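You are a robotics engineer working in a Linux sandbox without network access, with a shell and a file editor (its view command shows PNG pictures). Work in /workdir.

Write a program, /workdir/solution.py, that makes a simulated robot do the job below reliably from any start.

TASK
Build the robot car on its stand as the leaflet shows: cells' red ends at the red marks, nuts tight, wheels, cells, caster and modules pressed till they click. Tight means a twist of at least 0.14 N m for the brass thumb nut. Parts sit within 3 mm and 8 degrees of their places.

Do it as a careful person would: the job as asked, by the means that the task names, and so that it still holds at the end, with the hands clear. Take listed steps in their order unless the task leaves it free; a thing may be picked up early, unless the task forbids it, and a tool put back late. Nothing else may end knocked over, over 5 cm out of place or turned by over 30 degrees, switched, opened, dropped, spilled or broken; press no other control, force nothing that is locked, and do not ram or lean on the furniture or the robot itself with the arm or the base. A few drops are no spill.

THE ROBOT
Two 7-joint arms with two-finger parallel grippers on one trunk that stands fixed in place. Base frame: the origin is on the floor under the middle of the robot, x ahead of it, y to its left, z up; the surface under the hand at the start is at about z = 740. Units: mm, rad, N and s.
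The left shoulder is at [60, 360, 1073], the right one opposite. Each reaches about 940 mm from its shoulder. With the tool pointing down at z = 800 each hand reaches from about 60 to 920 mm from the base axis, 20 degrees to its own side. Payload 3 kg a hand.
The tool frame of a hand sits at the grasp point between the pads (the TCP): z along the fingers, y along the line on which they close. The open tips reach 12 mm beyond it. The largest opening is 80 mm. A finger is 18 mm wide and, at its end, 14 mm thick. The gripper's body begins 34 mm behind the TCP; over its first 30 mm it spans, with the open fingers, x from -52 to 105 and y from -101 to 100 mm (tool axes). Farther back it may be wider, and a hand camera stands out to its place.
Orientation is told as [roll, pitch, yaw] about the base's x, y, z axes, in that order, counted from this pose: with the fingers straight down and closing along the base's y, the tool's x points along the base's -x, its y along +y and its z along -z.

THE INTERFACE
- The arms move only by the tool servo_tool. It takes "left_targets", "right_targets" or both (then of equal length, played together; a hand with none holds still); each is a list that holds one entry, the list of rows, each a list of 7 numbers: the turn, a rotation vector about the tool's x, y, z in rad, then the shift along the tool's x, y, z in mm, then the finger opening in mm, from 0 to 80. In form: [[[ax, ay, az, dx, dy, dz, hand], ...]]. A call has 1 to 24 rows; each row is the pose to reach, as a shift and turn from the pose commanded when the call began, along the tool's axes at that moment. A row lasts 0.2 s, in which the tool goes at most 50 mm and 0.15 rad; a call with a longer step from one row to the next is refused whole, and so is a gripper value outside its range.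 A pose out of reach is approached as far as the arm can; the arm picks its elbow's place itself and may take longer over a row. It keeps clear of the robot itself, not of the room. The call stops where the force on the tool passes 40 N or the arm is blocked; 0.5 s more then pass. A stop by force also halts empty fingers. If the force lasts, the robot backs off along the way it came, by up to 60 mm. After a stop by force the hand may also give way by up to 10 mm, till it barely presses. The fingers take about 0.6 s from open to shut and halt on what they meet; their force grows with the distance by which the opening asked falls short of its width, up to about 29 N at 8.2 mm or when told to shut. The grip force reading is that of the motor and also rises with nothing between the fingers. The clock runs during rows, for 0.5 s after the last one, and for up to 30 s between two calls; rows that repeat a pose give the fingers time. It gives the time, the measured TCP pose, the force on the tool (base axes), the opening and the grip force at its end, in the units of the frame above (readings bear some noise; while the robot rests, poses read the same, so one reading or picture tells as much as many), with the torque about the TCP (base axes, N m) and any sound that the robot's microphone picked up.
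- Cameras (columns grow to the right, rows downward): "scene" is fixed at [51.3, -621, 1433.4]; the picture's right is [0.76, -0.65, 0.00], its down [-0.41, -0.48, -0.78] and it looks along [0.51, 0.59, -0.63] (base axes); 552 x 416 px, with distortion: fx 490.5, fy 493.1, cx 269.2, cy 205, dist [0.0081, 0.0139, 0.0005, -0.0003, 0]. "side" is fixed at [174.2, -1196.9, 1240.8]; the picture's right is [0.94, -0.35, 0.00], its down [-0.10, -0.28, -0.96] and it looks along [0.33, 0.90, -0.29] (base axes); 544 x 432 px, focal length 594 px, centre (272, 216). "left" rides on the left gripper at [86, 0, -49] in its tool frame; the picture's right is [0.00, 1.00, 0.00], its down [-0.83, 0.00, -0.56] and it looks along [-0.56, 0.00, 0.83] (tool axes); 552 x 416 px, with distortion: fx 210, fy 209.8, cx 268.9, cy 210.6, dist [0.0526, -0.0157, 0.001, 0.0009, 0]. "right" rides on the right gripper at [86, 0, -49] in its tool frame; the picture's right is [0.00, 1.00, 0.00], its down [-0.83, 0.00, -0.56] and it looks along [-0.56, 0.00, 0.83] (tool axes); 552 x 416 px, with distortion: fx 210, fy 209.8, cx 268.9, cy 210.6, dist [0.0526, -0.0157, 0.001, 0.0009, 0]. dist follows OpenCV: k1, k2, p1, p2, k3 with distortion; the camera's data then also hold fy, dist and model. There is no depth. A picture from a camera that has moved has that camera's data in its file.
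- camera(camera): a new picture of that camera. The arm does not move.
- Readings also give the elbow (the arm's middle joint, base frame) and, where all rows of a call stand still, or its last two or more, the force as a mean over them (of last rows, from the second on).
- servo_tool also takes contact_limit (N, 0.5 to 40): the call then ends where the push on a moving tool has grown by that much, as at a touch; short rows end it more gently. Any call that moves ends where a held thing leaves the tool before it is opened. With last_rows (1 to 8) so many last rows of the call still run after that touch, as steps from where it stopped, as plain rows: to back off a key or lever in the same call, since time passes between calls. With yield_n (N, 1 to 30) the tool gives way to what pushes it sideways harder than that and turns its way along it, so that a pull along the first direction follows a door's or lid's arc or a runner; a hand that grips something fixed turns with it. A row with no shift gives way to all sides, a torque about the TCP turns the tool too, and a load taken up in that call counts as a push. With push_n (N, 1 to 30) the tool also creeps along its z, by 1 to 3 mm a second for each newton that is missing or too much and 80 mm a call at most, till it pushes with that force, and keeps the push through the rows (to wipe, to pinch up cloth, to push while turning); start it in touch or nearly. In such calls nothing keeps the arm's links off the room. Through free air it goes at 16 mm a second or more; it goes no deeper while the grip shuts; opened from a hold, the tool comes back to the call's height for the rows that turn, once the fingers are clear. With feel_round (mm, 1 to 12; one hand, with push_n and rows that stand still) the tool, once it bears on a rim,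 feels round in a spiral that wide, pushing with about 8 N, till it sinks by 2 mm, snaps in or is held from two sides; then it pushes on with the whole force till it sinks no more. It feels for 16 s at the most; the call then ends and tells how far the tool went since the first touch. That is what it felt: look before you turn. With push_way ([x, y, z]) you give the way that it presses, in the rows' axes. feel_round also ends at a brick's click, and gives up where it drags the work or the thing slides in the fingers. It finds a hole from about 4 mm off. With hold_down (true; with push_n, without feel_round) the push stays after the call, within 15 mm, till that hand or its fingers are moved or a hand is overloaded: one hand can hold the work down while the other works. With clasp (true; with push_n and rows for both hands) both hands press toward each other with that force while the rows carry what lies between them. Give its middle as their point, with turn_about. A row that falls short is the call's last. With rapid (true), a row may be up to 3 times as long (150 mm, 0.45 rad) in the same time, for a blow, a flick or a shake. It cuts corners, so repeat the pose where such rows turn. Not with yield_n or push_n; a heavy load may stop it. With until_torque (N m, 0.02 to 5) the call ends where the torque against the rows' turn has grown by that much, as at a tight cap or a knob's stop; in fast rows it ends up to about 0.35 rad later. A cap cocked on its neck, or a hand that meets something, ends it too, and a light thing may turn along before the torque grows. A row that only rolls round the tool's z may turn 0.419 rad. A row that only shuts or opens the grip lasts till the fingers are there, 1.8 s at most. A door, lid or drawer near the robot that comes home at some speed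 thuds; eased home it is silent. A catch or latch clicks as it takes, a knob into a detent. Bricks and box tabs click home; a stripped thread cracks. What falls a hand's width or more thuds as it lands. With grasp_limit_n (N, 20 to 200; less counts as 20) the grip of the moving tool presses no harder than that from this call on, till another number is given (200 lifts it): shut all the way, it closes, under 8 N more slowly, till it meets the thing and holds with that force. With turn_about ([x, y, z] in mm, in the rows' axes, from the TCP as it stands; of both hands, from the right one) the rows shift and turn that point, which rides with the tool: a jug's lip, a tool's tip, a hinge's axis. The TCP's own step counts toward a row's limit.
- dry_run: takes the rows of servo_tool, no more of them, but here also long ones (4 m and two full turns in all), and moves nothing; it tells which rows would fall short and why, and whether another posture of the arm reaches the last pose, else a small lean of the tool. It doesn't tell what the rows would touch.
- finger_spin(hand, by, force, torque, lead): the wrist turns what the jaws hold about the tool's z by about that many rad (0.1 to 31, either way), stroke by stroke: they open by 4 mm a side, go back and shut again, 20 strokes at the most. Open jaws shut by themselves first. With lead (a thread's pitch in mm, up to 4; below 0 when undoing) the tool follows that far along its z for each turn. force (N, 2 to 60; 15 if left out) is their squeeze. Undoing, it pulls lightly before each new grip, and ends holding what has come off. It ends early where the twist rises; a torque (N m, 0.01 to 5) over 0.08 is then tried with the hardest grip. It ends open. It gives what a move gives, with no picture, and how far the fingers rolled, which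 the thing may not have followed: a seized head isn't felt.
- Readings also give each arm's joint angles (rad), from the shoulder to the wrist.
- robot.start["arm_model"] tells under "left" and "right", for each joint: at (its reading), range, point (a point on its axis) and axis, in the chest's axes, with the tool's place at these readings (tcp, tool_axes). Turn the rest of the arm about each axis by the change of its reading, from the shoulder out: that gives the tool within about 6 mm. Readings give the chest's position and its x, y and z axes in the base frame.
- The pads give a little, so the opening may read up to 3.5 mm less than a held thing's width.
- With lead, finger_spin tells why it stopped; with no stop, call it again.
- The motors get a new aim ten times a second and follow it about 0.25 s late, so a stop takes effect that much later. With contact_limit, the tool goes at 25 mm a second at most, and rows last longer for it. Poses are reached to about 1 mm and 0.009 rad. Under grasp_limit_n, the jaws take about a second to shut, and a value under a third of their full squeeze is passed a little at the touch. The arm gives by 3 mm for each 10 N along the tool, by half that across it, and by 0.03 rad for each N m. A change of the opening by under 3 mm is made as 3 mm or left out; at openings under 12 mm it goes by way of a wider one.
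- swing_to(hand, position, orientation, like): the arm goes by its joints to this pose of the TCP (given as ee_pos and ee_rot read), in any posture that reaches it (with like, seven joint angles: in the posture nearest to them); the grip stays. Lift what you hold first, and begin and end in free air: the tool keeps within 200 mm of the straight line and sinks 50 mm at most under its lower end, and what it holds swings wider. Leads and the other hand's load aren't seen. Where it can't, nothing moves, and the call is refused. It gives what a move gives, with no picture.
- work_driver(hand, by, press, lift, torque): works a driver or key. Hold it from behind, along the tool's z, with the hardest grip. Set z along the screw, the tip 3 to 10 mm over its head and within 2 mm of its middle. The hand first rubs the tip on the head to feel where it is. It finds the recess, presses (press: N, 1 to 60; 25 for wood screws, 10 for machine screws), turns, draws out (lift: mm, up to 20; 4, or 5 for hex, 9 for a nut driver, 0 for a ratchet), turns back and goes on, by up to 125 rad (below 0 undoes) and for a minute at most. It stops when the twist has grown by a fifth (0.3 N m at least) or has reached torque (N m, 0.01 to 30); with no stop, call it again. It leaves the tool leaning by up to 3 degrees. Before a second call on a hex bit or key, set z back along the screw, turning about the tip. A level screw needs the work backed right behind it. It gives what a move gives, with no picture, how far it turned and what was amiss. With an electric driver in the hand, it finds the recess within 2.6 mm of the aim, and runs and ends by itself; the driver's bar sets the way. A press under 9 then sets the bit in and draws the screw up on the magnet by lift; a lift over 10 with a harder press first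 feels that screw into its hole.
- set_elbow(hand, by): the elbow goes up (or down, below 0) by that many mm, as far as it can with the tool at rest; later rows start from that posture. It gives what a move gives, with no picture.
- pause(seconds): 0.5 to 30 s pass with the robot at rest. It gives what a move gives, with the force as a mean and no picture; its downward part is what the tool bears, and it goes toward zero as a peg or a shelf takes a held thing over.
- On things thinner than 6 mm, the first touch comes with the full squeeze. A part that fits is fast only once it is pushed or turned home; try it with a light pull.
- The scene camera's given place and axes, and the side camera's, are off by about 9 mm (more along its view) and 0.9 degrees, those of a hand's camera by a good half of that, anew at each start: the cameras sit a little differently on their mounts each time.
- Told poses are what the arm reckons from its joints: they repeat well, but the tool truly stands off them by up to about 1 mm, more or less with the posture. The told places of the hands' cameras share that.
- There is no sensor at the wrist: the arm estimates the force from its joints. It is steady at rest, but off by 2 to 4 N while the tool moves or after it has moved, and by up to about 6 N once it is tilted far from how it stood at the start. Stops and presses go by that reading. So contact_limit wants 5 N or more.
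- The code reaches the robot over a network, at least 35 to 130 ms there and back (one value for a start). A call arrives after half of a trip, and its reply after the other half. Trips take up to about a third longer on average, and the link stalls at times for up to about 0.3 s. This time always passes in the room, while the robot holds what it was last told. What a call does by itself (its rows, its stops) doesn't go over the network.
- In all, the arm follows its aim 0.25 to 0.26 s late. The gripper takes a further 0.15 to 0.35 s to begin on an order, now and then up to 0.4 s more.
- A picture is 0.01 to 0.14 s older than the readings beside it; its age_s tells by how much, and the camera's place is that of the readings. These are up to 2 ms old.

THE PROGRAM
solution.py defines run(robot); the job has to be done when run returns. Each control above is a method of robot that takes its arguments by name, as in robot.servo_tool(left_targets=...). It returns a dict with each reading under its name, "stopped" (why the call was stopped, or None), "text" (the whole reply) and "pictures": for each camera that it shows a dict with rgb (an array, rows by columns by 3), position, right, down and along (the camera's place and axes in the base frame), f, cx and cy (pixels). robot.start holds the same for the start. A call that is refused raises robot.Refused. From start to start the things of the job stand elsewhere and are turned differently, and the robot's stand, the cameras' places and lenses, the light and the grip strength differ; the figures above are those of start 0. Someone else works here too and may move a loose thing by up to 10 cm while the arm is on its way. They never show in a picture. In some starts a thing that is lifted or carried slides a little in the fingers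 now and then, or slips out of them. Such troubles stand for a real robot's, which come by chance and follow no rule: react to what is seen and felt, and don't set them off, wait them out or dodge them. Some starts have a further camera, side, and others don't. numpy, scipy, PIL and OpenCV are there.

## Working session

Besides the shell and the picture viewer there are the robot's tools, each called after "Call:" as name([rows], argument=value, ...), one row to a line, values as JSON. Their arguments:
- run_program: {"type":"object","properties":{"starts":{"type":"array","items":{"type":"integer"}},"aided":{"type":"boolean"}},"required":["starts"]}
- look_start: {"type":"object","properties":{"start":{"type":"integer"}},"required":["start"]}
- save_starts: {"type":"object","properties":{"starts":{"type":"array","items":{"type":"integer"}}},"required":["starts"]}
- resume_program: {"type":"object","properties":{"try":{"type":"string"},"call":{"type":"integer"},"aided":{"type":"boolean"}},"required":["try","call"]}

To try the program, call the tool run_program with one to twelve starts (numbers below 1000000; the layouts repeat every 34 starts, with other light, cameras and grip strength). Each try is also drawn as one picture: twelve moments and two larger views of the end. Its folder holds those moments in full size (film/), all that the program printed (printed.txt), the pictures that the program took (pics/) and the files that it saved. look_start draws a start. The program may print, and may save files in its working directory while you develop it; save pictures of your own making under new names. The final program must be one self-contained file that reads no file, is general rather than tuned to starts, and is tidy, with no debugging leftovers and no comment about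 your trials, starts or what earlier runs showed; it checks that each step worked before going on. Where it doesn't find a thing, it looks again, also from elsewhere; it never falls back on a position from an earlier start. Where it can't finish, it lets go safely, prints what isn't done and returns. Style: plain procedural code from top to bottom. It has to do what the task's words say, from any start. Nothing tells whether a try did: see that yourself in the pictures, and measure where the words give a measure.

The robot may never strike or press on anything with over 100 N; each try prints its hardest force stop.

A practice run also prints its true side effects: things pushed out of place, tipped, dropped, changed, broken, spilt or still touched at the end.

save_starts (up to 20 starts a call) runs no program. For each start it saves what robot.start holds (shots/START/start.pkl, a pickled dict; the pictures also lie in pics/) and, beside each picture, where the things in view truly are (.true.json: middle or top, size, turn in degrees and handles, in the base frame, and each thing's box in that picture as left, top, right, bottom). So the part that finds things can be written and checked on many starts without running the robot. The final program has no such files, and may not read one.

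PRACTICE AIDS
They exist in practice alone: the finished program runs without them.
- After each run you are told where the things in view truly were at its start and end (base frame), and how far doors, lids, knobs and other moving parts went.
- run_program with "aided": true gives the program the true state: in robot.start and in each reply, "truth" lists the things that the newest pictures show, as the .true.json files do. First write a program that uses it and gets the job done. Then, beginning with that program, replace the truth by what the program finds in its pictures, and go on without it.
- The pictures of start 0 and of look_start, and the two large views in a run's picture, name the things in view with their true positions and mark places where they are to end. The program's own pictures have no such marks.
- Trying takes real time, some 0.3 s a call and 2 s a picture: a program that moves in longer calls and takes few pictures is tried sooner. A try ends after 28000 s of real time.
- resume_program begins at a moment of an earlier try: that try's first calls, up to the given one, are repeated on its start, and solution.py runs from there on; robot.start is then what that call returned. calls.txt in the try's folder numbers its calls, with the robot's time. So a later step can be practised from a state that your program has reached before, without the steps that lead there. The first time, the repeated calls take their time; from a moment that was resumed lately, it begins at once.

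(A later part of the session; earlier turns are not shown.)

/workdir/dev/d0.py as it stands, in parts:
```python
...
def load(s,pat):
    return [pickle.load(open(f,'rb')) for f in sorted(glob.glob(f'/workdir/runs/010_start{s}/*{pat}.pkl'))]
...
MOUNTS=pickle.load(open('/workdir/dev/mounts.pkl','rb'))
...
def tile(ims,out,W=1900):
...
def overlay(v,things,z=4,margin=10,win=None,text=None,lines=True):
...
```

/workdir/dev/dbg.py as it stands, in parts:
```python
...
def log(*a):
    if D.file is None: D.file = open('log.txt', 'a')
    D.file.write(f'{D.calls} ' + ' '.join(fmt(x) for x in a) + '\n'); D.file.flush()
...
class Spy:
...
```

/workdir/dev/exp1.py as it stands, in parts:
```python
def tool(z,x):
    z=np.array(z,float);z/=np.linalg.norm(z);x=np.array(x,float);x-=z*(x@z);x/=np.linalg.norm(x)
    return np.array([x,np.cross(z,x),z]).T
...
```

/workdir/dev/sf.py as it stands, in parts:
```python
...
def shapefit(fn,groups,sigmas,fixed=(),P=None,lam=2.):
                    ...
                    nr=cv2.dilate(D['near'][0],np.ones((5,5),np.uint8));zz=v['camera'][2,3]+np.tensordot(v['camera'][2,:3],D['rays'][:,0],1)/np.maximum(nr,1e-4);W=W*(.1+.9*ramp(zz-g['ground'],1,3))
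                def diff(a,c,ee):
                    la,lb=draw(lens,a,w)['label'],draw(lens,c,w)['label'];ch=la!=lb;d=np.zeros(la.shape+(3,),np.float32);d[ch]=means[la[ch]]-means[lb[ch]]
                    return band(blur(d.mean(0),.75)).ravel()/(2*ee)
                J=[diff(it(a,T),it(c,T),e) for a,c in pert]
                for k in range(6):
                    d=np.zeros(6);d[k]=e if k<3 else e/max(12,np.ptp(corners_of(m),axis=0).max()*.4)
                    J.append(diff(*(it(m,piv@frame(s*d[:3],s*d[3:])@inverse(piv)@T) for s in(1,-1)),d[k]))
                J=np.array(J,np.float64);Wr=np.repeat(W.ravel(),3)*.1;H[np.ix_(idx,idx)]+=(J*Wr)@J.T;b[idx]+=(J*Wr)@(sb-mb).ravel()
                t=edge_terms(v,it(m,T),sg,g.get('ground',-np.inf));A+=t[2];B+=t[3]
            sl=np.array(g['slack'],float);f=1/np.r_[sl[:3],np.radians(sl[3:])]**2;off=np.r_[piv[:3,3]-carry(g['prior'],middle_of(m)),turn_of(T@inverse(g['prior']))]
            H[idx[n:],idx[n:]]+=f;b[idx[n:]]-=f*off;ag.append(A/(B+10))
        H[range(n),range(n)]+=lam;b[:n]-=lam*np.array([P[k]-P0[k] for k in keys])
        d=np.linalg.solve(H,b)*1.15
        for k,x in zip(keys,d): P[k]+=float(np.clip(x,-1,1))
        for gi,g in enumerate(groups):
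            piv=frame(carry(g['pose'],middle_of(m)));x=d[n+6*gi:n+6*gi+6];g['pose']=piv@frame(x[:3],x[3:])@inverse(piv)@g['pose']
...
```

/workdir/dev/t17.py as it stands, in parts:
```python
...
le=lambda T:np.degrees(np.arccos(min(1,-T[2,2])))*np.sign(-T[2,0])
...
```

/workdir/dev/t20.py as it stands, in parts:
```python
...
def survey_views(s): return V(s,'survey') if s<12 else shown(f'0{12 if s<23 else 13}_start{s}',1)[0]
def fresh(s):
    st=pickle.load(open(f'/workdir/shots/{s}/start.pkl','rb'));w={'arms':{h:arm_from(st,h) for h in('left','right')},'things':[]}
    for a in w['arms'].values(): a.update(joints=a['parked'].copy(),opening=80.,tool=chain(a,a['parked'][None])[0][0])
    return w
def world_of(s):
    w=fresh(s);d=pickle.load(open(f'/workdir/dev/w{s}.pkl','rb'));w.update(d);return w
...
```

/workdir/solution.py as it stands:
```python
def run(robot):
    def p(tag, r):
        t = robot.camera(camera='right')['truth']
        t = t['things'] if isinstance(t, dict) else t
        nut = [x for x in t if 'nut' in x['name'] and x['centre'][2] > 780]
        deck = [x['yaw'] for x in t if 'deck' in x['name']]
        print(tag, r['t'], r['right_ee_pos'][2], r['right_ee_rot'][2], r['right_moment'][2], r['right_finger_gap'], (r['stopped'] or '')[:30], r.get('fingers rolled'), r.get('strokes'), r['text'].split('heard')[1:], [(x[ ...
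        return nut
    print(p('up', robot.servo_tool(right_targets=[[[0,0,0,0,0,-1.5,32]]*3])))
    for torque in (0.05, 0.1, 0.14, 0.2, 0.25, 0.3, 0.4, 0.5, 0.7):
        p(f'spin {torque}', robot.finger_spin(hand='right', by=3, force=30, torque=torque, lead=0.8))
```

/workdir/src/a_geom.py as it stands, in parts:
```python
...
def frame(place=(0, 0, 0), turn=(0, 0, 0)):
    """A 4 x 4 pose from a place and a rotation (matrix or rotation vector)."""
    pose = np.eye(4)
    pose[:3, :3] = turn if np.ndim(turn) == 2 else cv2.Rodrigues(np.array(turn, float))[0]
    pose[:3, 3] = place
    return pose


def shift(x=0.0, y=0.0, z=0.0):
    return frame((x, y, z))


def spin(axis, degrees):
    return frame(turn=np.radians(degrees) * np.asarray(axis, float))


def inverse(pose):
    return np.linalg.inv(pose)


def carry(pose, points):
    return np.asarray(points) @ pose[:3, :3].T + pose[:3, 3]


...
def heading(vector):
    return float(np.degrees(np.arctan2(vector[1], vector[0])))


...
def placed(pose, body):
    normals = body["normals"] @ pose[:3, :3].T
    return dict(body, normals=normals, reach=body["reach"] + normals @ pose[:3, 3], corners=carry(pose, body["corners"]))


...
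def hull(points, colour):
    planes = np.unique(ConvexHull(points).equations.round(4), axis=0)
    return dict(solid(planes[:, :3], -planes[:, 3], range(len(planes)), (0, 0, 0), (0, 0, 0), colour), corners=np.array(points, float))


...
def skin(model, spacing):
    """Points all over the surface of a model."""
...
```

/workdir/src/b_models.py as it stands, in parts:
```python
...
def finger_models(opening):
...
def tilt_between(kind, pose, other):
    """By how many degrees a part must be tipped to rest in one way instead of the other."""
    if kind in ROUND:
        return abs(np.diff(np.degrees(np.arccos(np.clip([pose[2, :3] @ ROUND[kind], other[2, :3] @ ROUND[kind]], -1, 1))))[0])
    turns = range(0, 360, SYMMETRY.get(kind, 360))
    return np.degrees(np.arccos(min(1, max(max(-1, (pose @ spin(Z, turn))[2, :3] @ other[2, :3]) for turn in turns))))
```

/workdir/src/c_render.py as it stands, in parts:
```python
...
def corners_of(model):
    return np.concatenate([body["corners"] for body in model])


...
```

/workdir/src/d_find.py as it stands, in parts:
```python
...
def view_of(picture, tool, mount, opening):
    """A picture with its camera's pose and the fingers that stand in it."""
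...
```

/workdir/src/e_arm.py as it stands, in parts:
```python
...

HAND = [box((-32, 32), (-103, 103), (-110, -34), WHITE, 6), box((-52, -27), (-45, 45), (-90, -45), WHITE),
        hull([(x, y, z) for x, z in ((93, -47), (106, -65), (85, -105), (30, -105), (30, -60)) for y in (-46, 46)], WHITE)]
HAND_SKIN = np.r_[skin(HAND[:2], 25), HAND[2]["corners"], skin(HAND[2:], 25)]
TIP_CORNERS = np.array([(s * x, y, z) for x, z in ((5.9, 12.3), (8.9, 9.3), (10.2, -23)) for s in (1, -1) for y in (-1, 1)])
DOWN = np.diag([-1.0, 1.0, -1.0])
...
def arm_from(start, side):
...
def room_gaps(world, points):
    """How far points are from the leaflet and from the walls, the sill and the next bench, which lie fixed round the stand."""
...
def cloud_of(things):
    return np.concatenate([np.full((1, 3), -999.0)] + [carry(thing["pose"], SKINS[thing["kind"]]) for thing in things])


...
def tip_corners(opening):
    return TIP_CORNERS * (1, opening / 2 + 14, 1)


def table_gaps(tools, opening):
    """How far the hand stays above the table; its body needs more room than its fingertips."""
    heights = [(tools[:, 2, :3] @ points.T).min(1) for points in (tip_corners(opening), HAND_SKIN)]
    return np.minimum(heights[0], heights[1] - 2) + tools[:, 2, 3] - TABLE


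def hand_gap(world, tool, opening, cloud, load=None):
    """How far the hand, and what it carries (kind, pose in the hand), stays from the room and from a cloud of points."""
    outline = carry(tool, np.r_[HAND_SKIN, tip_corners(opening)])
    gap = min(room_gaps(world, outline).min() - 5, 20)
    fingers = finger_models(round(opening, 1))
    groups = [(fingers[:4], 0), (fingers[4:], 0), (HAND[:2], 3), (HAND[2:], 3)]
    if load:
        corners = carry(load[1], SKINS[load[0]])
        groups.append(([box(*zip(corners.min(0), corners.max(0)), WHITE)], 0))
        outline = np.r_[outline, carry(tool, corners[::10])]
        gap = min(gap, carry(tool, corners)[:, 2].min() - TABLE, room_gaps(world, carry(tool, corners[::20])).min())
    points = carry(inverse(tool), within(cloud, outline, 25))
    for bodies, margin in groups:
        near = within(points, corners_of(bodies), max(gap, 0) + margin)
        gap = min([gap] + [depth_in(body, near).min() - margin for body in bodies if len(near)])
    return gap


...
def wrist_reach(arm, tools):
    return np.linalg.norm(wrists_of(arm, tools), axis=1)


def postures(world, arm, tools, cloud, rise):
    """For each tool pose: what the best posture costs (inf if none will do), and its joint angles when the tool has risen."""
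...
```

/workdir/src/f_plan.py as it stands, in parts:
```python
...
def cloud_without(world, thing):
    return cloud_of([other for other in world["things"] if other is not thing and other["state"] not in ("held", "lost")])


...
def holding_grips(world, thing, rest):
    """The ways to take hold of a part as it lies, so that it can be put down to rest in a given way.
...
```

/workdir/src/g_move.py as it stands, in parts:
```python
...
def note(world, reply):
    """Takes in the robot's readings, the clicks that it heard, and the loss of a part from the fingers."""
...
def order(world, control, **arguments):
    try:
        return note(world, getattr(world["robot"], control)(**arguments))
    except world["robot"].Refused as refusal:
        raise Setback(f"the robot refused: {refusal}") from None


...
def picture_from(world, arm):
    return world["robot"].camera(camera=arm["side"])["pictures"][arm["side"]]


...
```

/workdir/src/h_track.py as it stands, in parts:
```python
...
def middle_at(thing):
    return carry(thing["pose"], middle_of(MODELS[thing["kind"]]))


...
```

```bash
cd /workdir/dev && cat t19.py | head -20; cat > t27.py <<'E'
# why can't a part be fetched: t27.py layout kind[:index]
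from t17 import *
import collections
def why(w,th,rest):
    opts=list(holding_grips(w,th,rest));cloud=cloud_without(w,None);C=collections.Counter();good=[];near=[]
    for arm in w['arms'].values():
        for o in opts:
            T=o['pose']@o['take']
            if wrist_reach(arm,T[None])[0]>=LONGEST: C[arm['side'],'reach']+=1;continue
            if table_gaps(T[None],o['opening'])[0]<1.2: C[arm['side'],'table']+=1;continue
            g=min(hand_gap(w,shift(z=z)@T,o['opening'],cloud) for z in(0,25))
            if g<1:
                room=room_gaps(w,carry(T,np.r_[HAND_SKIN,tip_corners(o['opening'])])).min()-5
                who='room' if room<1 else min(w['things'],key=lambda t:hand_gap(w,T,o['opening'],cloud_of([t])))['kind']
                C[arm['side'],who]+=1;near.append((round(g,1),who,arm['side'],round(le(T)),o['width']));continue
            c,j=postures(w,arm,T[None],cloud,RISE)
            if c[0]==np.inf: C[arm['side'],'posture']+=1;continue
            good.append((round(o['cost']+c[0],1),arm['side'],round(le(T)),o['width'],round(g,1)))
    print(len(opts),dict(C));print(' good',sorted(good)[:4]);print(' near',sorted(near)[::-1][:5])
if __name__=='__main__':
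  for a in sys.argv[1:]:
    s,k=a.split(':');w=world_of(int(s))
    for th in w['things']:
        if th['kind']==k:
            rest=min((r for r,_,_ in KINDS[k][1]),key=lambda r:tilt_between(k,r,th['pose']))
            print(a,carry(inverse(w['car']['pose']),middle_at(th)),'x axis',th['pose'][:3,0],'z axis',th['pose'][:3,2],'leaflet',(inverse(w['car']['pose'])@w['leaflet'])[:2,3]);why(w,th,rest)
E
export OMP_NUM_THREADS=1 OPENBLAS_NUM_THREADS=1; python t27.py 2:controller 6:radio 8:buzzer 18:lamp 19:controller 27:controller 29:nut 32:deck | sed 's/np.float64//g'
```

```text
from d0 import *
# top views of layouts with a marked thing
ims=[]
for a in sys.argv[1:]:
    s,kind=a.split(':');w=mkworld(int(s));img=np.full((380,480,3),230,np.uint8)
    def px(P): P=np.atleast_2d(P);c=w['car']['pose'][:3,3];return np.c_[240-(P[:,1]-c[1])*.4,150-(P[:,0]-c[0])*.4].astype(int)
    for t in [w['board']]+w['things'][:-1]:
        for b in MODELS[t['kind']]:
            col=tuple(int(min(255,c*190)) for c in b['colour'][::-1]);cv2.fillConvexPoly(img,cv2.convexHull(px(carry(t['pose'],skin([b],6)))),col)
        if t['kind'] in kind.split(','): cv2.circle(img,tuple(map(int,px(middle_at(t))[0])),14,(0,0,255),1);print(s,t['kind'],middle_at(t),'leaflet frame',carry(inverse(w['leaflet']),middle_at(t))[:2],'zaxis',t['pose'][:3,2])
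    cv2.polylines(img,[cv2.convexHull(px(carry(w['leaflet'],SKINS['leaflet'])))],True,(0,0,0))
    for sg in(1,-1): cv2.circle(img,tuple(map(int,px(np.array([60,360*sg,0]))[0])),int(800*.4),(150,150,150),1)
    cv2.putText(img,a,(5,15),0,.5,(0,0,0));ims.append(img[:300])
tile(ims,'a',1500)
2:controller [105.83   5.1  -18.22] x axis [0.28 0.96 0.  ] z axis [ 0. -0.  1.] leaflet [158.    -1.07]
156 {('left', 'reach'): 132, ('left', 'room'): 12, ('left', 'table'): 3, ('left', 'chassis'): 9, ('right', 'room'): 62, ('right', 'reach'): 68, ('right', 'chassis'): 20, ('right', 'table'): 6}
 good []
 near [((0.5), 'chassis', 'right', 0, 66.6), ((-4.6), 'chassis', 'right', 10, 66.6), ((-9.4), 'chassis', 'right', 20, 66.6), ((-9.4), 'chassis', 'left', 20, 66.6), ((-11.4), 'room', 'right', 0, 52.6)]
6:radio [ 252.76 -289.59  -22.11] x axis [-0.86  0.5  -0.  ] z axis [ 0.5   0.86 -0.12] leaflet [139.96  -2.5 ]
1040 {('left', 'reach'): 1040, ('right', 'reach'): 877, ('right', 'room'): 123, ('right', 'table'): 40}
 good []
 near [((-5.3), 'room', 'right', -49, 18), ((-9.5), 'room', 'right', -46, 18), ((-9.5), 'room', 'right', -47, 18), ((-12.7), 'room', 'right', -41, 18), ((-13.3), 'room', 'right', -42, 18)]
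8:buzzer [114.55   6.69 -18.72] x axis [0.99 0.12 0.  ] z axis [ 0.12 -0.99 -0.  ] leaflet [156.    -0.21]
1300 {('left', 'reach'): 1026, ('left', 'room'): 46, ('left', 'chassis'): 141, ('left', 'table'): 87, ('right', 'reach'): 986, ('right', 'room'): 55, ('right', 'chassis'): 173, ('right', 'table'): 86}
 good []
 near [((-2.5), 'room', 'right', -18, 19), ((-3.0), 'chassis', 'right', 18, 19), ((-3.6), 'chassis', 'left', 25, 19), ((-4.2), 'chassis', 'right', 18, 19), ((-4.7), 'chassis', 'left', 25, 19)]
18:lamp [ -25.85 -105.93  -20.07] x axis [ 0.34 -0.94 -0.  ] z axis [0.94 0.34 0.  ] leaflet [153.89 -26.64]
1300 {('left', 'reach'): 727, ('left', 'chassis'): 385, ('left', 'nut'): 6, ('left', 'table'): 117, ('left', 'buzzer'): 9, ('left', 'posture'): 4, ('right', 'chassis'): 552, ('right', 'wheel'): 31, ('right', 'nut'): 83, ('right', 'reach'): 133, ('right', 'table'): 189, ('right', 'buzzer'): 10}
 good [((1.5), 'right', 0, 20.9, (1.7)), ((1.5), 'right', 0, 20.9, (1.7)), ((1.9), 'right', -10, 20.9, (3.9)), ((2.0), 'right', 10, 20.9, (3.9))]
 near [((1.0), 'chassis', 'right', -21, 17.3), ((0.9), 'nut', 'right', 33, 17.3), ((0.9), 'nut', 'right', -33, 17.3), ((0.7), 'nut', 'right', 31, 17.3), ((0.7), 'chassis', 'right', 0, 20.9)]
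18:lamp [ 93.51  18.43 -20.07] x axis [ 0.8  -0.61 -0.  ] z axis [0.61 0.8  0.  ] leaflet [153.89 -26.64]
1300 {('left', 'reach'): 943, ('left', 'chassis'): 245, ('left', 'room'): 30, ('left', 'table'): 82, ('right', 'reach'): 907, ('right', 'chassis'): 254, ('right', 'room'): 39, ('right', 'table'): 100}
 good []
 near [((-0.8), 'chassis', 'left', 15, 17.3), ((-1.1), 'chassis', 'left', -15, 17.3), ((-2.7), 'room', 'left', -18, 20.9), ((-2.7), 'chassis', 'left', 18, 20.9), ((-4.0), 'room', 'left', 18, 17.3)]
19:controller [105.61  19.86 -21.15] x axis [ 0.92 -0.38  0.  ] z axis [0.   0.01 1.  ] leaflet [158.     0.24]
156 {('left', 'reach'): 96, ('left', 'chassis'): 53, ('left', 'room'): 2, ('left', 'table'): 5, ('right', 'reach'): 131, ('right', 'chassis'): 15, ('right', 'table'): 4, ('right', 'room'): 6}
 good []
 near [((-3.2), 'chassis', 'left', 10, 52.6), ((-3.4), 'chassis', 'left', 10, 52.6), ((-8.7), 'chassis', 'left', 10, 52.6), ((-8.7), 'chassis', 'left', -10, 52.6), ((-11.1), 'chassis', 'left', 20, 52.6)]
27:controller [ 258.09 -373.13  -19.27] x axis [-0.94  0.35  0.  ] z axis [0. 0. 1.] leaflet [160.01   0.87]
156 {('left', 'reach'): 156, ('right', 'reach'): 121, ('right', 'room'): 24, ('right', 'controller'): 4, ('right', 'table'): 5, ('right', 'posture'): 2}
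 good []
 near [((0.7), 'controller', 'right', 32, 52.6), ((0.7), 'controller', 'right', 30, 52.6), ((0.7), 'controller', 'right', 27, 52.6), ((0.7), 'controller', 'right', -49, 52.6), ((-0.9), 'room', 'right', -49, 52.6)]
29:nut [ 121.64 -246.04  -20.5 ] x axis [0.82 0.58 0.  ] z axis [-0. -0.  1.] leaflet [160.23   5.36]
1560 {('left', 'reach'): 1560, ('right', 'room'): 209, ('right', 'reach'): 798, ('right', 'motor'): 56, ('right', 'table'): 143, ('right', 'wheel'): 29, ('right', 'radio'): 2}
 good [((0.5), 'right', 10, 21.3, (3.9)), ((0.5), 'right', 10, 21.3, (4.0)), ((0.5), 'right', 10, 21.3, (4.0)), ((0.6), 'right', 10, 21.3, (3.9))]
 near [((0.8), 'room', 'right', 18, 21.3), ((0.8), 'room', 'right', -18, 21.3), ((0.7), 'room', 'right', 21, 21.3), ((0.7), 'room', 'right', -21, 21.3), ((0.7), 'radio', 'right', -47, 21.3)]
29:nut [120.46 -37.83 -20.5 ] x axis [ 0.79  0.62 -0.  ] z axis [-0.  0.  1.] leaflet [160.23   5.36]
1560 {('left', 'reach'): 1363, ('left', 'chassis'): 96, ('left', 'room'): 24, ('left', 'table'): 77, ('right', 'reach'): 1113, ('right', 'room'): 112, ('right', 'chassis'): 224, ('right', 'table'): 110, ('right', 'posture'): 1}
 good []
 near [((0.8), 'chassis', 'right', 18, 21.3), ((0.3), 'room', 'right', -25, 21.3), ((-0.0), 'room', 'right', 25, 21.3), ((-0.3), 'room', 'right', -18, 21.3), ((-0.5), 'chassis', 'right', 25, 21.3)]
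32:deck [ -9.54 200.53  -3.32] x axis [ 1. -0.  0.] z axis [-0.  0.  1.] leaflet [158.    -0.31]
390 {('left', 'deck'): 194, ('left', 'posture'): 2, ('left', 'reach'): 47, ('left', 'caster'): 4, ('left', 'room'): 6, ('right', 'deck'): 103, ('right', 'reach'): 181, ('right', 'caster'): 3}
 good [((0.0), 'left', 0, 58, (2.0)), ((0.1), 'left', 0, 58, (2.0)), ((0.4), 'right', 0, 58, (2.0)), ((0.4), 'right', 0, 58, (2.0))]
 near [((-0.2), 'deck', 'right', -46, 58), ((-0.2), 'deck', 'left', -46, 58), ((-0.4), 'room', 'left', 20, 58), ((-0.9), 'deck', 'right', 32, 58), ((-0.9), 'deck', 'left', 32, 58)]
```

```bash
cd /workdir && ls runs | tr '\n' ' '; ls runs/00[1-9]*/ | head -60 | tr '\n' ' '; cat dev/exp2.py | head -40
```

```text
003_start0 004_start0 005_start0 005_start4 005_start5 006_start4 007_start0 007_start4 008_start0 008_start1 008_start10 008_start11 008_start2 008_start3 008_start4 008_start5 008_start6 008_start7 008_start8 008_start9 009_start1 010_start0 010_start1 010_start10 010_start11 010_start2 010_start3 010_start4 010_start5 010_start6 010_start7 010_start8 010_start9 011_start6 012_start12 012_start13 012_start14 012_start15 012_start16 012_start17 012_start18 012_start19 012_start20 012_start21 012_start22 013_start23 013_start24 013_start25 013_start26 013_start27 013_start28 013_start29 013_start30 013_start31 013_start32 013_start33 014_start6 015_start6 016_start6 017_start6 018_start6 runs/003_start0/: calls.txt film film.png pics printed.txt solution.py  runs/004_start0/: calls.txt film film.png pics printed.txt solution.py  runs/005_start0/: 001_driver.pkl 002_driver.pkl 003_driver.pkl 004_driver.pkl 005_driver.pkl 006_driver.pkl 007_driver.pkl 008_driver.pkl 009_driver.pkl 010_driver.pkl 011_driver.pkl 012_driver.pkl 013_driver.pkl 014_driver.pkl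 015_driver.pkl calls.txt film film.png pics printed.txt solution.py  runs/005_start4/: film film.png pics printed.txt solution.py  runs/005_start5/: 001_servo.pkl 002_servo.pkl 003_servo.pkl 004_servo.pkl 005_servo.pkl 006_servo.pkl 007_servo.pkl 008_servo.pkl 009_servo.pkl 010_servo.pkl 011_servo.pkl 012_servo.pkl 013_servo.pkl def shoot(name,h,cam=None):
    p=S.robot.camera(camera=cam or h)['pictures'][cam or h];r=S.r;p['tool']=pose(h);p['q']=r[h+'_joint angles'];p['gap']=r[h+'_finger_gap'];p['hand']=h;p['t']=r['t']
    S.n=getattr(S,'n',0)+1;pickle.dump(p,open(f'{S.n:03d}_{name}.pkl','wb'));return p
def go(h,p,yaw,pitch=0):
    R=rot_of([0,np.radians(pitch),np.radians(yaw)]);q0=np.array(S.r[h+'_joint angles']);t0=S.r['t']
    if not swing(h,p,R,np.radians(yaw)): print('unreachable',h,p,yaw);return False
    q1=np.array(S.r[h+'_joint angles']);a=pose(h)[0];t1=S.r['t'];S.r=S.robot.pause(seconds=0.5)
    S.log.append((h,p,yaw,t1-t0,q0,q1,a-p,pose(h)[0]-p));return True
def blue(p):
    hsv=cv2.cvtColor(p['rgb'],cv2.COLOR_RGB2HSV);m=((abs(hsv[...,0].astype(int)-108)<9)&(hsv[...,1]>110)).astype(np.uint8);m[268:]=0
    m=cv2.morphologyEx(m,cv2.MORPH_CLOSE,np.ones((5,5),np.uint8));n,l,st,c=cv2.connectedComponentsWithStats(m);k=1+st[1:,4].argmax()
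    v,u=np.nonzero(l==k);d=(u[:,None]-p['cx'])/210*p['right']+(v[:,None]-p['cy'])/210*p['down']+p['along']
    P=p['position']+d*((772-p['position'][2])/d[:,2:]);lo,hi=np.percentile(P,[1,99],axis=0);return np.array([lo[0]+85,(lo[1]+hi[1])/2,775])
def run(robot):
    init(robot);S.log=[];pickle.dump(robot.start,open('start.pkl','wb'))
    go('left',[360,300,1020],0)
    go('right',[450,-130,960],0);shoot('survey','right')
    go('right',[450,-420,960],0);shoot('survey','right')
    go('right',[740,-420,960],0);shoot('survey','right')
    go('right',[700,-130,980],0,10);shoot('survey','right')
    go('right',[580,0,980],0,10);c=blue(shoot('survey','right'));print(c)
    for h,s in (('right',1),('left',-1)):
        if h=='left':
            go('right',[360,-360,1020],0)
            for p,yaw,pitch in (([450,280,960],0,0),([700,260,980],0,10),([600,280,940],70,0)):
                go(h,p,yaw,pitch);shoot('survey',h)
        for yaw,pitch,d in ((0,0,175),(-70,0,170),(80,10,165),(20,-20,170)):
            R=rot_of([0,np.radians(pitch),np.radians(s*yaw)]);p=c-d*R@CAMZ-R@CAMP
            if go(h,p,s*yaw,pitch): shoot('chassis',h)
    go('left',[360,300,1020],0);shoot('scene','left','scene')
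    pickle.dump(S.log,open('log.pk','wb'))
```

```bash
cd /workdir && cat > dev/exp3.py <<'E'

def run(robot):
    world = {"robot": Spy(robot), "arms": {side: arm_from(robot.start, side) for side in ("left", "right")}, "things": [], "done": {}, "clicks": 0}
    note(world, robot.start)
    L, R = world["arms"]["left"], world["arms"]["right"]
    def go(arm, tool):
        j = postures(world, arm, tool[None], cloud_of([]), 0)
        log(j[0])
        o = Rotation.from_matrix(tool[:3, :3] @ DOWN).as_euler("xyz")
        order(world, "swing_to", hand=arm["side"], position=tool[:3, 3].tolist(), orientation=o.tolist(), like=j[1][0].tolist())
        order(world, "pause", seconds=0.5)
    go(L, frame((500, 200, 1000), DOWN))
    cam = frame((500, -60, 1040), np.array([[1, 0, 0], [0, 0, -1], [0, 1, 0.]]).T) @ spin(X, -8)
    go(R, cam @ inverse(DESIGN_MOUNT))
    out = []
    for yaw in (0, 45, 90, -45, -90, 15, -15):
        go(L, shift(500, 200, 1000) @ spin(Z, yaw) @ frame(turn=DOWN))
        out.append((picture_from(world, R), R["tool"], L["tool"]))
    pickle.dump(out, open("hand.pk", "wb"))
E
cat src/*.py dev/dbg.py dev/exp3.py > solution.py; echo '{}' > dev/config.json; cd dev; python - <<'E'
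from t17 import *
w=fresh(0);R=w['arms']['right']
cam = frame((500, -60, 1040), np.array([[1, 0, 0], [0, 0, -1], [0, 1, 0.]]).T) @ spin(X, -8)
T=cam@inverse(DESIGN_MOUNT);print(T,postures(w,R,T[None],cloud_of([]),0))
E
```

```text
[[  0.     1.     0.   500.  ]
 [ -0.44   0.     0.9   21.96]
 [  0.9    0.     0.44 984.51]
 [  0.     0.     0.     1.  ]] (array([3.25]), array([[0.08, 0.57, 0.29, 2.24, 1.96, 1.76, 0.29]]))
```

Call:
run_program(starts=[1])

```text
start 1: the program ran to its end; ended at 31 s after 25 calls; force stops 0; side effects: none; picture: runs/019_start1/film.png
truly, at the start (base frame, mm): gear motor middle [667.0, 536.0, 751.0], turned -12.0 degrees; gear motor middle [624.0, -65.0, 751.0], turned 26.0 degrees; upper deck middle [734.0, 252.0, 762.0], turned -96.0 degrees; lithium cell middle [519.0, 378.0, 749.0], turned 158.0 degrees; lithium cell middle [689.0, 359.0, 757.0], turned 8.0 degrees; ball caster middle [762.0, 373.0, 760.0], turned -4.0 degrees; car wheel middle [852.0, 469.0, 750.0], turned -155.0 degrees; car wheel middle [740.0, -27.0, 750.0], turned -170.0 degrees; brass thumb nut middle [815.0, 28.0, 747.0], turned 173.0 degrees; brass thumb nut middle [827.0, -120.0, 747.0], turned -6.0 degrees; car controller middle [554.0, -156.0, 747.0], turned -147.0 degrees; steering servo middle [431.0, -169.0, 747.0], turned 69.0 degrees; headlamp middle [774.0, -125.0, 746.0], turned 37.0 degrees; headlamp middle [780.0, -179.0, 746.0], turned 55.0 degrees; car buzzer middle [849.0, -63.0, 747.0], turned -171.0 degrees; radio module middle [857.0, -205.0, 744.0], turned 10.0 degrees
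truly, at the end (base frame, mm): gear motor middle [667.0, 536.0, 751.0], turned -12.0 degrees; gear motor middle [624.0, -65.0, 751.0], turned 26.0 degrees; upper deck middle [734.0, 252.0, 762.0], turned -96.0 degrees; lithium cell middle [519.0, 378.0, 749.0], turned 158.0 degrees; lithium cell middle [689.0, 359.0, 757.0], turned 8.0 degrees; ball caster middle [762.0, 373.0, 760.0], turned -4.0 degrees; car wheel middle [852.0, 469.0, 750.0], turned -155.0 degrees; car wheel middle [740.0, -27.0, 750.0], turned -170.0 degrees; brass thumb nut middle [815.0, 28.0, 747.0], turned 173.0 degrees; brass thumb nut middle [827.0, -120.0, 747.0], turned -6.0 degrees; car controller middle [554.0, -156.0, 747.0], turned -147.0 degrees; steering servo middle [431.0, -169.0, 747.0], turned 69.0 degrees; headlamp middle [774.0, -125.0, 746.0], turned 37.0 degrees; headlamp middle [780.0, -179.0, 746.0], turned 55.0 degrees; car buzzer middle [849.0, -63.0, 747.0], turned -171.0 degrees; radio module middle [857.0, -205.0, 744.0], turned 10.0 degrees
```

```bash
cd /workdir/dev && cat > t28.py <<'E'
from d0 import *
ims=[]
for p,R,L in pickle.load(open('/workdir/runs/019_start1/hand.pk','rb'))[:5]:
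    v=view_of(p,R,MOUNTS[1,'right'],80.)
    ims.append(overlay(v,[(HAND+finger_models(80.),L)],3,6)[::-1,::-1].copy())
tile(ims,'a',1700)
E
python t28.py
```

```text
(no output)
```

View /workdir/v/a.png

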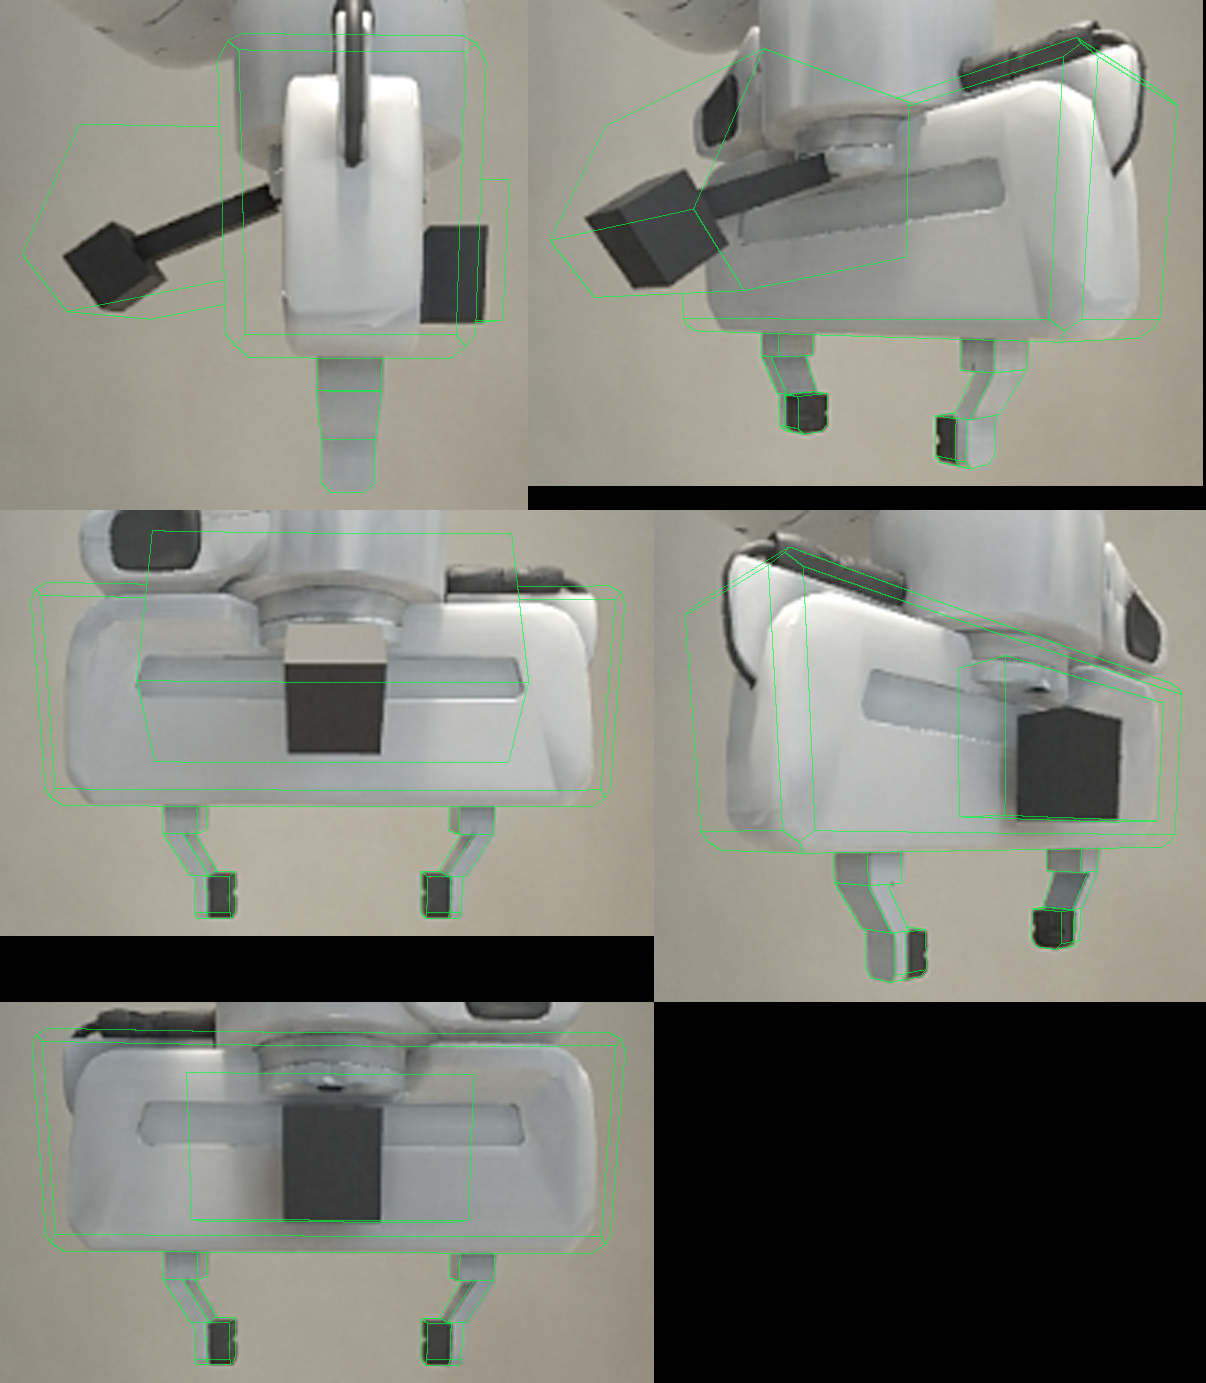

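```bash
cd /workdir && python - <<'E'
p='src/e_arm.py';s=open(p).read()
a=s.index('HAND = [');b=s.index('TIP_CORNERS')
s=s[:a]+'''HAND = [hull([(sx * x, sy * y, z) for x, y, z in ((15, 92, -35), (20, 97, -42), (14, 102, -42), (21, 99, -97), (32, 25, -100), (12, 104, -125))
              for sx in (1, -1) for sy in (1, -1)], WHITE),
        box((-52, -20), (-17, 17), (-78, -45), BLACK), box((20, 84), (-5, 5), (-92, -62), BLACK),
        placed(DESIGN_MOUNT, box((-13.5, 13.5), (-12, 12), (-25, -1.5), BLACK)),
        placed(spin(Z, 45), box((0, 90), (-22, 22), (-150, -105), WHITE))]
HAND_SKIN = np.r_[corners_of(HAND), skin(HAND, 25)]
'''+s[b:]
s=s.replace('(HAND[:2], 3), (HAND[2:], 3)]','(HAND[:2], 2), (HAND[2:], 2)]')
open(p,'w').write(s)
E
cd dev; python t28.py
```

```text
(no output)
```

View /workdir/v/a.png

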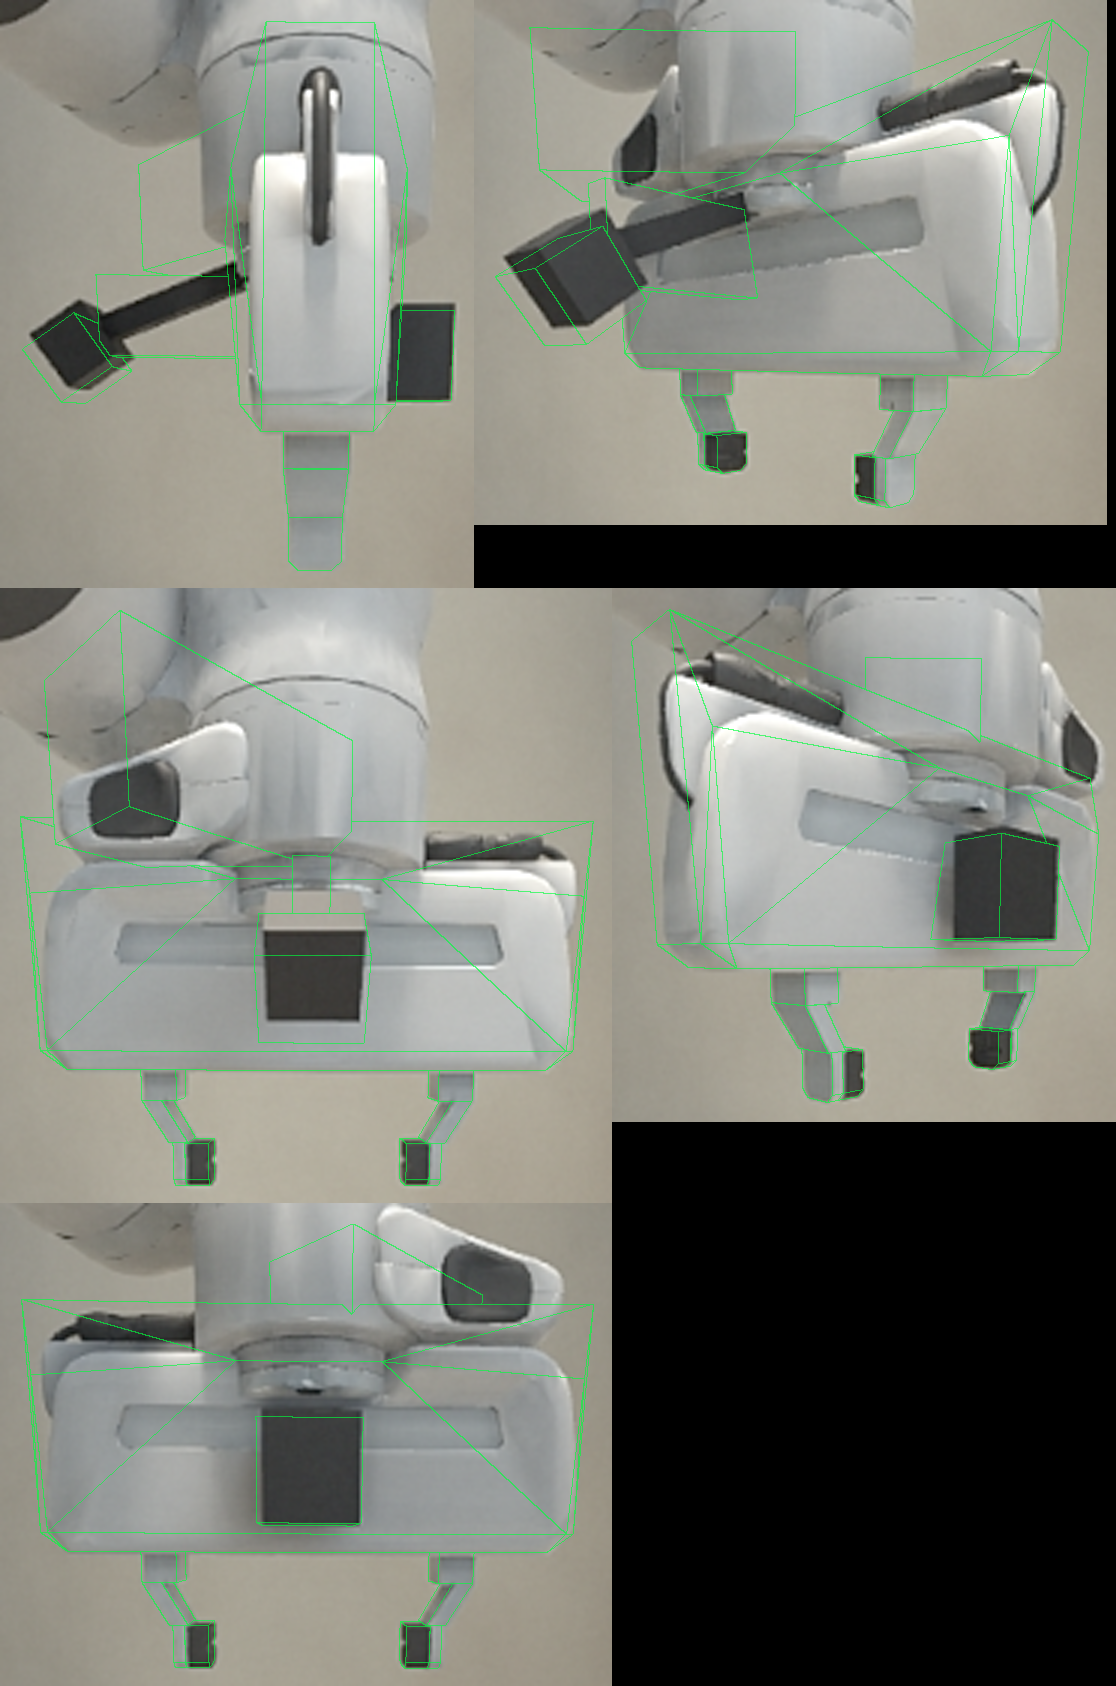

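```bash
cd /workdir && python - <<'E'
p='src/e_arm.py';s=open(p).read()
a=s.index('HAND = [');b=s.index('TIP_CORNERS')
s=s[:a]+'''HAND = [hull([(sx * x, sy * y, z) for x, y, z in ((15, 92, -35), (20, 97, -42), (14, 102, -42), (21, 99, -97), (32, 25, -100), (12, 104, -120))
              for sx in (1, -1) for sy in (1, -1)], WHITE),
        box((-52, -20), (-17, 17), (-80, -45), BLACK), box((-25, 25), (0, 88), (-158, -105), WHITE),
        placed(DESIGN_MOUNT, box((-13, 13), (-7, 19.5), (-24.5, -2.5), BLACK)), box((20, 84), (-5, 5), (-95, -64), BLACK)]
HAND_SKIN = np.r_[HAND[0]["corners"], skin(HAND[:1], 18), skin(HAND[1:], 40)]
'''+s[b:]
s=s.replace('(HAND[:2], 2), (HAND[2:], 2)]','(HAND[:3], 2), (HAND[3:], 2)]')
open(p,'w').write(s)
E
cd dev; export OMP_NUM_THREADS=1 OPENBLAS_NUM_THREADS=1;  python t27.py 2:controller 6:radio 8:buzzer 18:lamp 19:controller 27:controller 29:nut | sed 's/np.float64//g' | cut -c1-250
```

```text
2:controller [105.83   5.1  -18.22] x axis [0.28 0.96 0.  ] z axis [ 0. -0.  1.] leaflet [158.    -1.07]
156 {('left', 'reach'): 132, ('left', 'room'): 12, ('left', 'table'): 3, ('left', 'chassis'): 9, ('right', 'room'): 61, ('right', 'reach'): 68, ('right', 'chassis'): 19, ('right', 'table'): 6}
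 good [((1.2), 'right', 10, 66.6, (4.0)), ((1.9), 'right', 0, 66.6, (4.0))]
 near [((-0.5), 'chassis', 'right', -10, 66.6), ((-3.6), 'room', 'right', 10, 52.6), ((-3.6), 'room', 'right', -10, 52.6), ((-4.7), 'chassis', 'right', 20, 66.6), ((-4.7), 'chassis', 'left', 20, 66.6)]
6:radio [ 252.76 -289.59  -22.11] x axis [-0.86  0.5  -0.  ] z axis [ 0.5   0.86 -0.12] leaflet [139.96  -2.5 ]
1040 {('left', 'reach'): 1040, ('right', 'reach'): 877, ('right', 'room'): 160, ('right', 'table'): 2, ('right', 'chassis'): 1}
 good []
 near [((-0.4), 'room', 'right', -49, 18), ((-1.6), 'room', 'right', -51, 18), ((-1.7), 'room', 'right', -46, 18), ((-2.9), 'room', 'right', -49, 18), ((-3.9), 'chassis', 'right', -53, 18)]
8:buzzer [114.55   6.69 -18.72] x axis [0.99 0.12 0.  ] z axis [ 0.12 -0.99 -0.  ] leaflet [156.    -0.21]
1300 {('left', 'reach'): 1026, ('left', 'room'): 64, ('left', 'chassis'): 202, ('left', 'table'): 6, ('left', 'posture'): 2, ('right', 'reach'): 986, ('right', 'room'): 64, ('right', 'chassis'): 242, ('right', 'table'): 6, ('right', 'posture'): 2}
 good []
 near [((0.6), 'chassis', 'left', 21, 19), ((0.4), 'chassis', 'right', -25, 19), ((0.4), 'chassis', 'left', -25, 19), ((-0.2), 'chassis', 'right', 25, 19), ((-1.0), 'chassis', 'right', 25, 19)]
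18:lamp [ -25.85 -105.93  -20.07] x axis [ 0.34 -0.94 -0.  ] z axis [0.94 0.34 0.  ] leaflet [153.89 -26.64]
1300 {('left', 'reach'): 727, ('left', 'chassis'): 453, ('left', 'posture'): 5, ('left', 'nut'): 7, ('left', 'table'): 9, ('left', 'buzzer'): 8, ('right', 'chassis'): 587, ('right', 'posture'): 7, ('right', 'reach'): 133, ('right', 'nut'): 51, ('righ
 good [((1.5), 'right', 0, 20.9, (3.9)), ((1.5), 'right', 0, 20.9, (3.9)), ((1.9), 'right', -10, 20.9, (3.9)), ((1.9), 'right', -10, 20.9, (3.9))]
 near [((1.0), 'nut', 'right', 28, 20.9), ((1.0), 'nut', 'right', -41, 20.9), ((1.0), 'chassis', 'right', -20, 20.9), ((1.0), 'chassis', 'left', -20, 20.9), ((0.9), 'nut', 'right', -51, 17.3)]
18:lamp [ 93.51  18.43 -20.07] x axis [ 0.8  -0.61 -0.  ] z axis [0.61 0.8  0.  ] leaflet [153.89 -26.64]
1300 {('left', 'reach'): 943, ('left', 'chassis'): 318, ('left', 'table'): 6, ('left', 'posture'): 4, ('left', 'room'): 28, ('right', 'reach'): 907, ('right', 'chassis'): 329, ('right', 'room'): 53, ('right', 'table'): 8, ('right', 'posture'): 2}
 good [((15.0), 'left', 18, 17.3, (2.5)), ((17.2), 'right', 18, 20.9, (1.1))]
 near [((0.1), 'chassis', 'left', 15, 17.3), ((-0.1), 'chassis', 'left', -15, 17.3), ((-0.2), 'chassis', 'right', 25, 17.3), ((-0.7), 'chassis', 'right', 21, 17.3), ((-1.5), 'chassis', 'left', -25, 20.9)]
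19:controller [105.61  19.86 -21.15] x axis [ 0.92 -0.38  0.  ] z axis [0.   0.01 1.  ] leaflet [158.     0.24]
156 {('left', 'reach'): 96, ('left', 'chassis'): 52, ('left', 'table'): 5, ('right', 'reach'): 131, ('right', 'chassis'): 15, ('right', 'table'): 4, ('right', 'room'): 6}
 good [((7.5), 'left', -10, 52.6, (1.5)), ((7.6), 'left', 10, 52.6, (2.9)), ((10.5), 'left', 10, 52.6, (1.5))]
 near [((0.4), 'chassis', 'left', 10, 52.6), ((0.4), 'chassis', 'left', -10, 52.6), ((-0.3), 'chassis', 'left', -10, 52.6), ((-5.4), 'chassis', 'left', -20, 52.6), ((-5.7), 'chassis', 'left', 20, 52.6)]
27:controller [ 258.09 -373.13  -19.27] x axis [-0.94  0.35  0.  ] z axis [0. 0. 1.] leaflet [160.01   0.87]
156 {('left', 'reach'): 156, ('right', 'reach'): 121, ('right', 'room'): 17, ('right', 'controller'): 5, ('right', 'table'): 5, ('right', 'posture'): 4}
 good [((10.3), 'right', -46, 52.6, (1.2)), ((11.1), 'right', -49, 52.6, (3.4)), ((12.2), 'right', -46, 52.6, (1.3)), ((14.3), 'right', -49, 52.6, (2.9))]
 near [((0.7), 'controller', 'right', 32, 52.6), ((0.7), 'controller', 'right', 30, 52.6), ((0.7), 'controller', 'right', 27, 52.6), ((0.7), 'controller', 'right', -46, 52.6), ((0.7), 'controller', 'right', -49, 52.6)]
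29:nut [ 121.64 -246.04  -20.5 ] x axis [0.82 0.58 0.  ] z axis [-0. -0.  1.] leaflet [160.23   5.36]
1560 {('left', 'reach'): 1560, ('right', 'room'): 178, ('right', 'reach'): 798, ('right', 'motor'): 32, ('right', 'wheel'): 46, ('right', 'table'): 11, ('right', 'posture'): 3, ('right', 'radio'): 1}
 good [((0.4), 'right', -10, 21.3, (3.9)), ((0.5), 'right', -10, 21.3, (3.9)), ((0.5), 'right', -10, 21.3, (3.9)), ((0.5), 'right', 10, 21.3, (3.9))]
 near [((0.9), 'radio', 'right', -53, 21.3), ((0.9), 'motor', 'right', -41, 21.3), ((0.8), 'wheel', 'right', -49, 21.3), ((0.7), 'wheel', 'right', 33, 21.3), ((0.7), 'wheel', 'right', -33, 21.3)]
29:nut [120.46 -37.83 -20.5 ] x axis [ 0.79  0.62 -0.  ] z axis [-0.  0.  1.] leaflet [160.23   5.36]
1560 {('left', 'reach'): 1363, ('left', 'chassis'): 157, ('left', 'room'): 34, ('left', 'table'): 6, ('right', 'reach'): 1113, ('right', 'posture'): 5, ('right', 'chassis'): 284, ('right', 'room'): 128, ('right', 'table'): 9}
 good [((3.5), 'right', -20, 21.3, (2.0)), ((6.6), 'right', -21, 21.3, (3.7)), ((6.7), 'right', 21, 21.3, (1.6)), ((7.4), 'right', 21, 21.3, (3.7))]
 near [((0.4), 'chassis', 'right', 18, 21.3), ((0.3), 'chassis', 'right', 21, 21.3), ((0.1), 'room', 'right', 15, 21.3), ((0.0), 'chassis', 'right', 18, 21.3), ((0.0), 'chassis', 'right', 13, 21.3)]
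```

```bash
cd /workdir/dev; export OMP_NUM_THREADS=1 OPENBLAS_NUM_THREADS=1; python - <<'E'
from t17 import *
for s in range(34):
    w=world_of(s);L=w['leaflet'];print(s,(L[:2,3]-w['car']['pose'][:2,3]).round(),round(heading(L[:2,0])),round(heading(w['car']['pose'][:2,0]),1),end=' | ')
E
```

```text
0 [156.   2.] 0 0.1 | 1 [158.   0.] 0 0.0 | 2 [158.   0.] 0 0.4 | 3 [158.   0.] 0 0.3 | 4 [145.  78.] -4 0.2 | 5 [158.   0.] 0 0.1 | 6 [140.  -2.] -1 0.2 | 7 [158.   0.] 0 -0.0 | 8 [156.   0.] 0 0.1 | 9 [155.  30.] -1 0.1 | 10 [150. -12.] 0 0.2 | 11 [149.  34.] -1 0.4 | 12 [160.   0.] 0 0.2 | 13 [160.   0.] 0 0.1 | 14 [158.   0.] 0 0.2 | 15 [146.  12.] 0 -0.0 | 16 [150.   4.] 0 0.0 | 17 [158.   0.] 0 0.2 | 18 [154. -26.] 0 0.2 | 19 [158.   0.] 0 -0.1 | 20 [148.  -2.] 1 0.2 | 21 [149.  64.] -1 0.2 | 22 [160.   0.] 0 0.1 | 23 [158.   0.] 0 0.2 | 24 [160.   0.] 0 0.1 | 25 [158.   0.] 0 -0.0 | 26 [156.   8.] 0 0.4 | 27 [160.   2.] 0 0.4 | 28 [158.   0.] 0 0.1 | 29 [160.   6.] -2 0.2 | 30 [121.  68.] -4 -0.2 | 31 [158.   2.] -2 0.3 | 32 [158.   0.] 0 0.1 | 33 [158.   0.] 0 0.1 | 
```

```bash
cd /workdir/dev; export OMP_NUM_THREADS=1 OPENBLAS_NUM_THREADS=1; cat > t29.py <<'E'
from t17 import *
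ims=[]
for s in (4,6,9,15,20,21,29,30,31):
    w=world_of(s);L=shift(w['car']['pose'][0,3]+159,w['car']['pose'][1,3],740)
    vs=survey_views(s)
    for k in (3,6):
        im=overlay(vs[k],[(MODELS['leaflet'],L)],1,win=np.array([0,0,552,200]),text=f'{s}');ims.append(im)
tile(ims,'a',1700)
E
python t29.py
```

```text
(no output)
```

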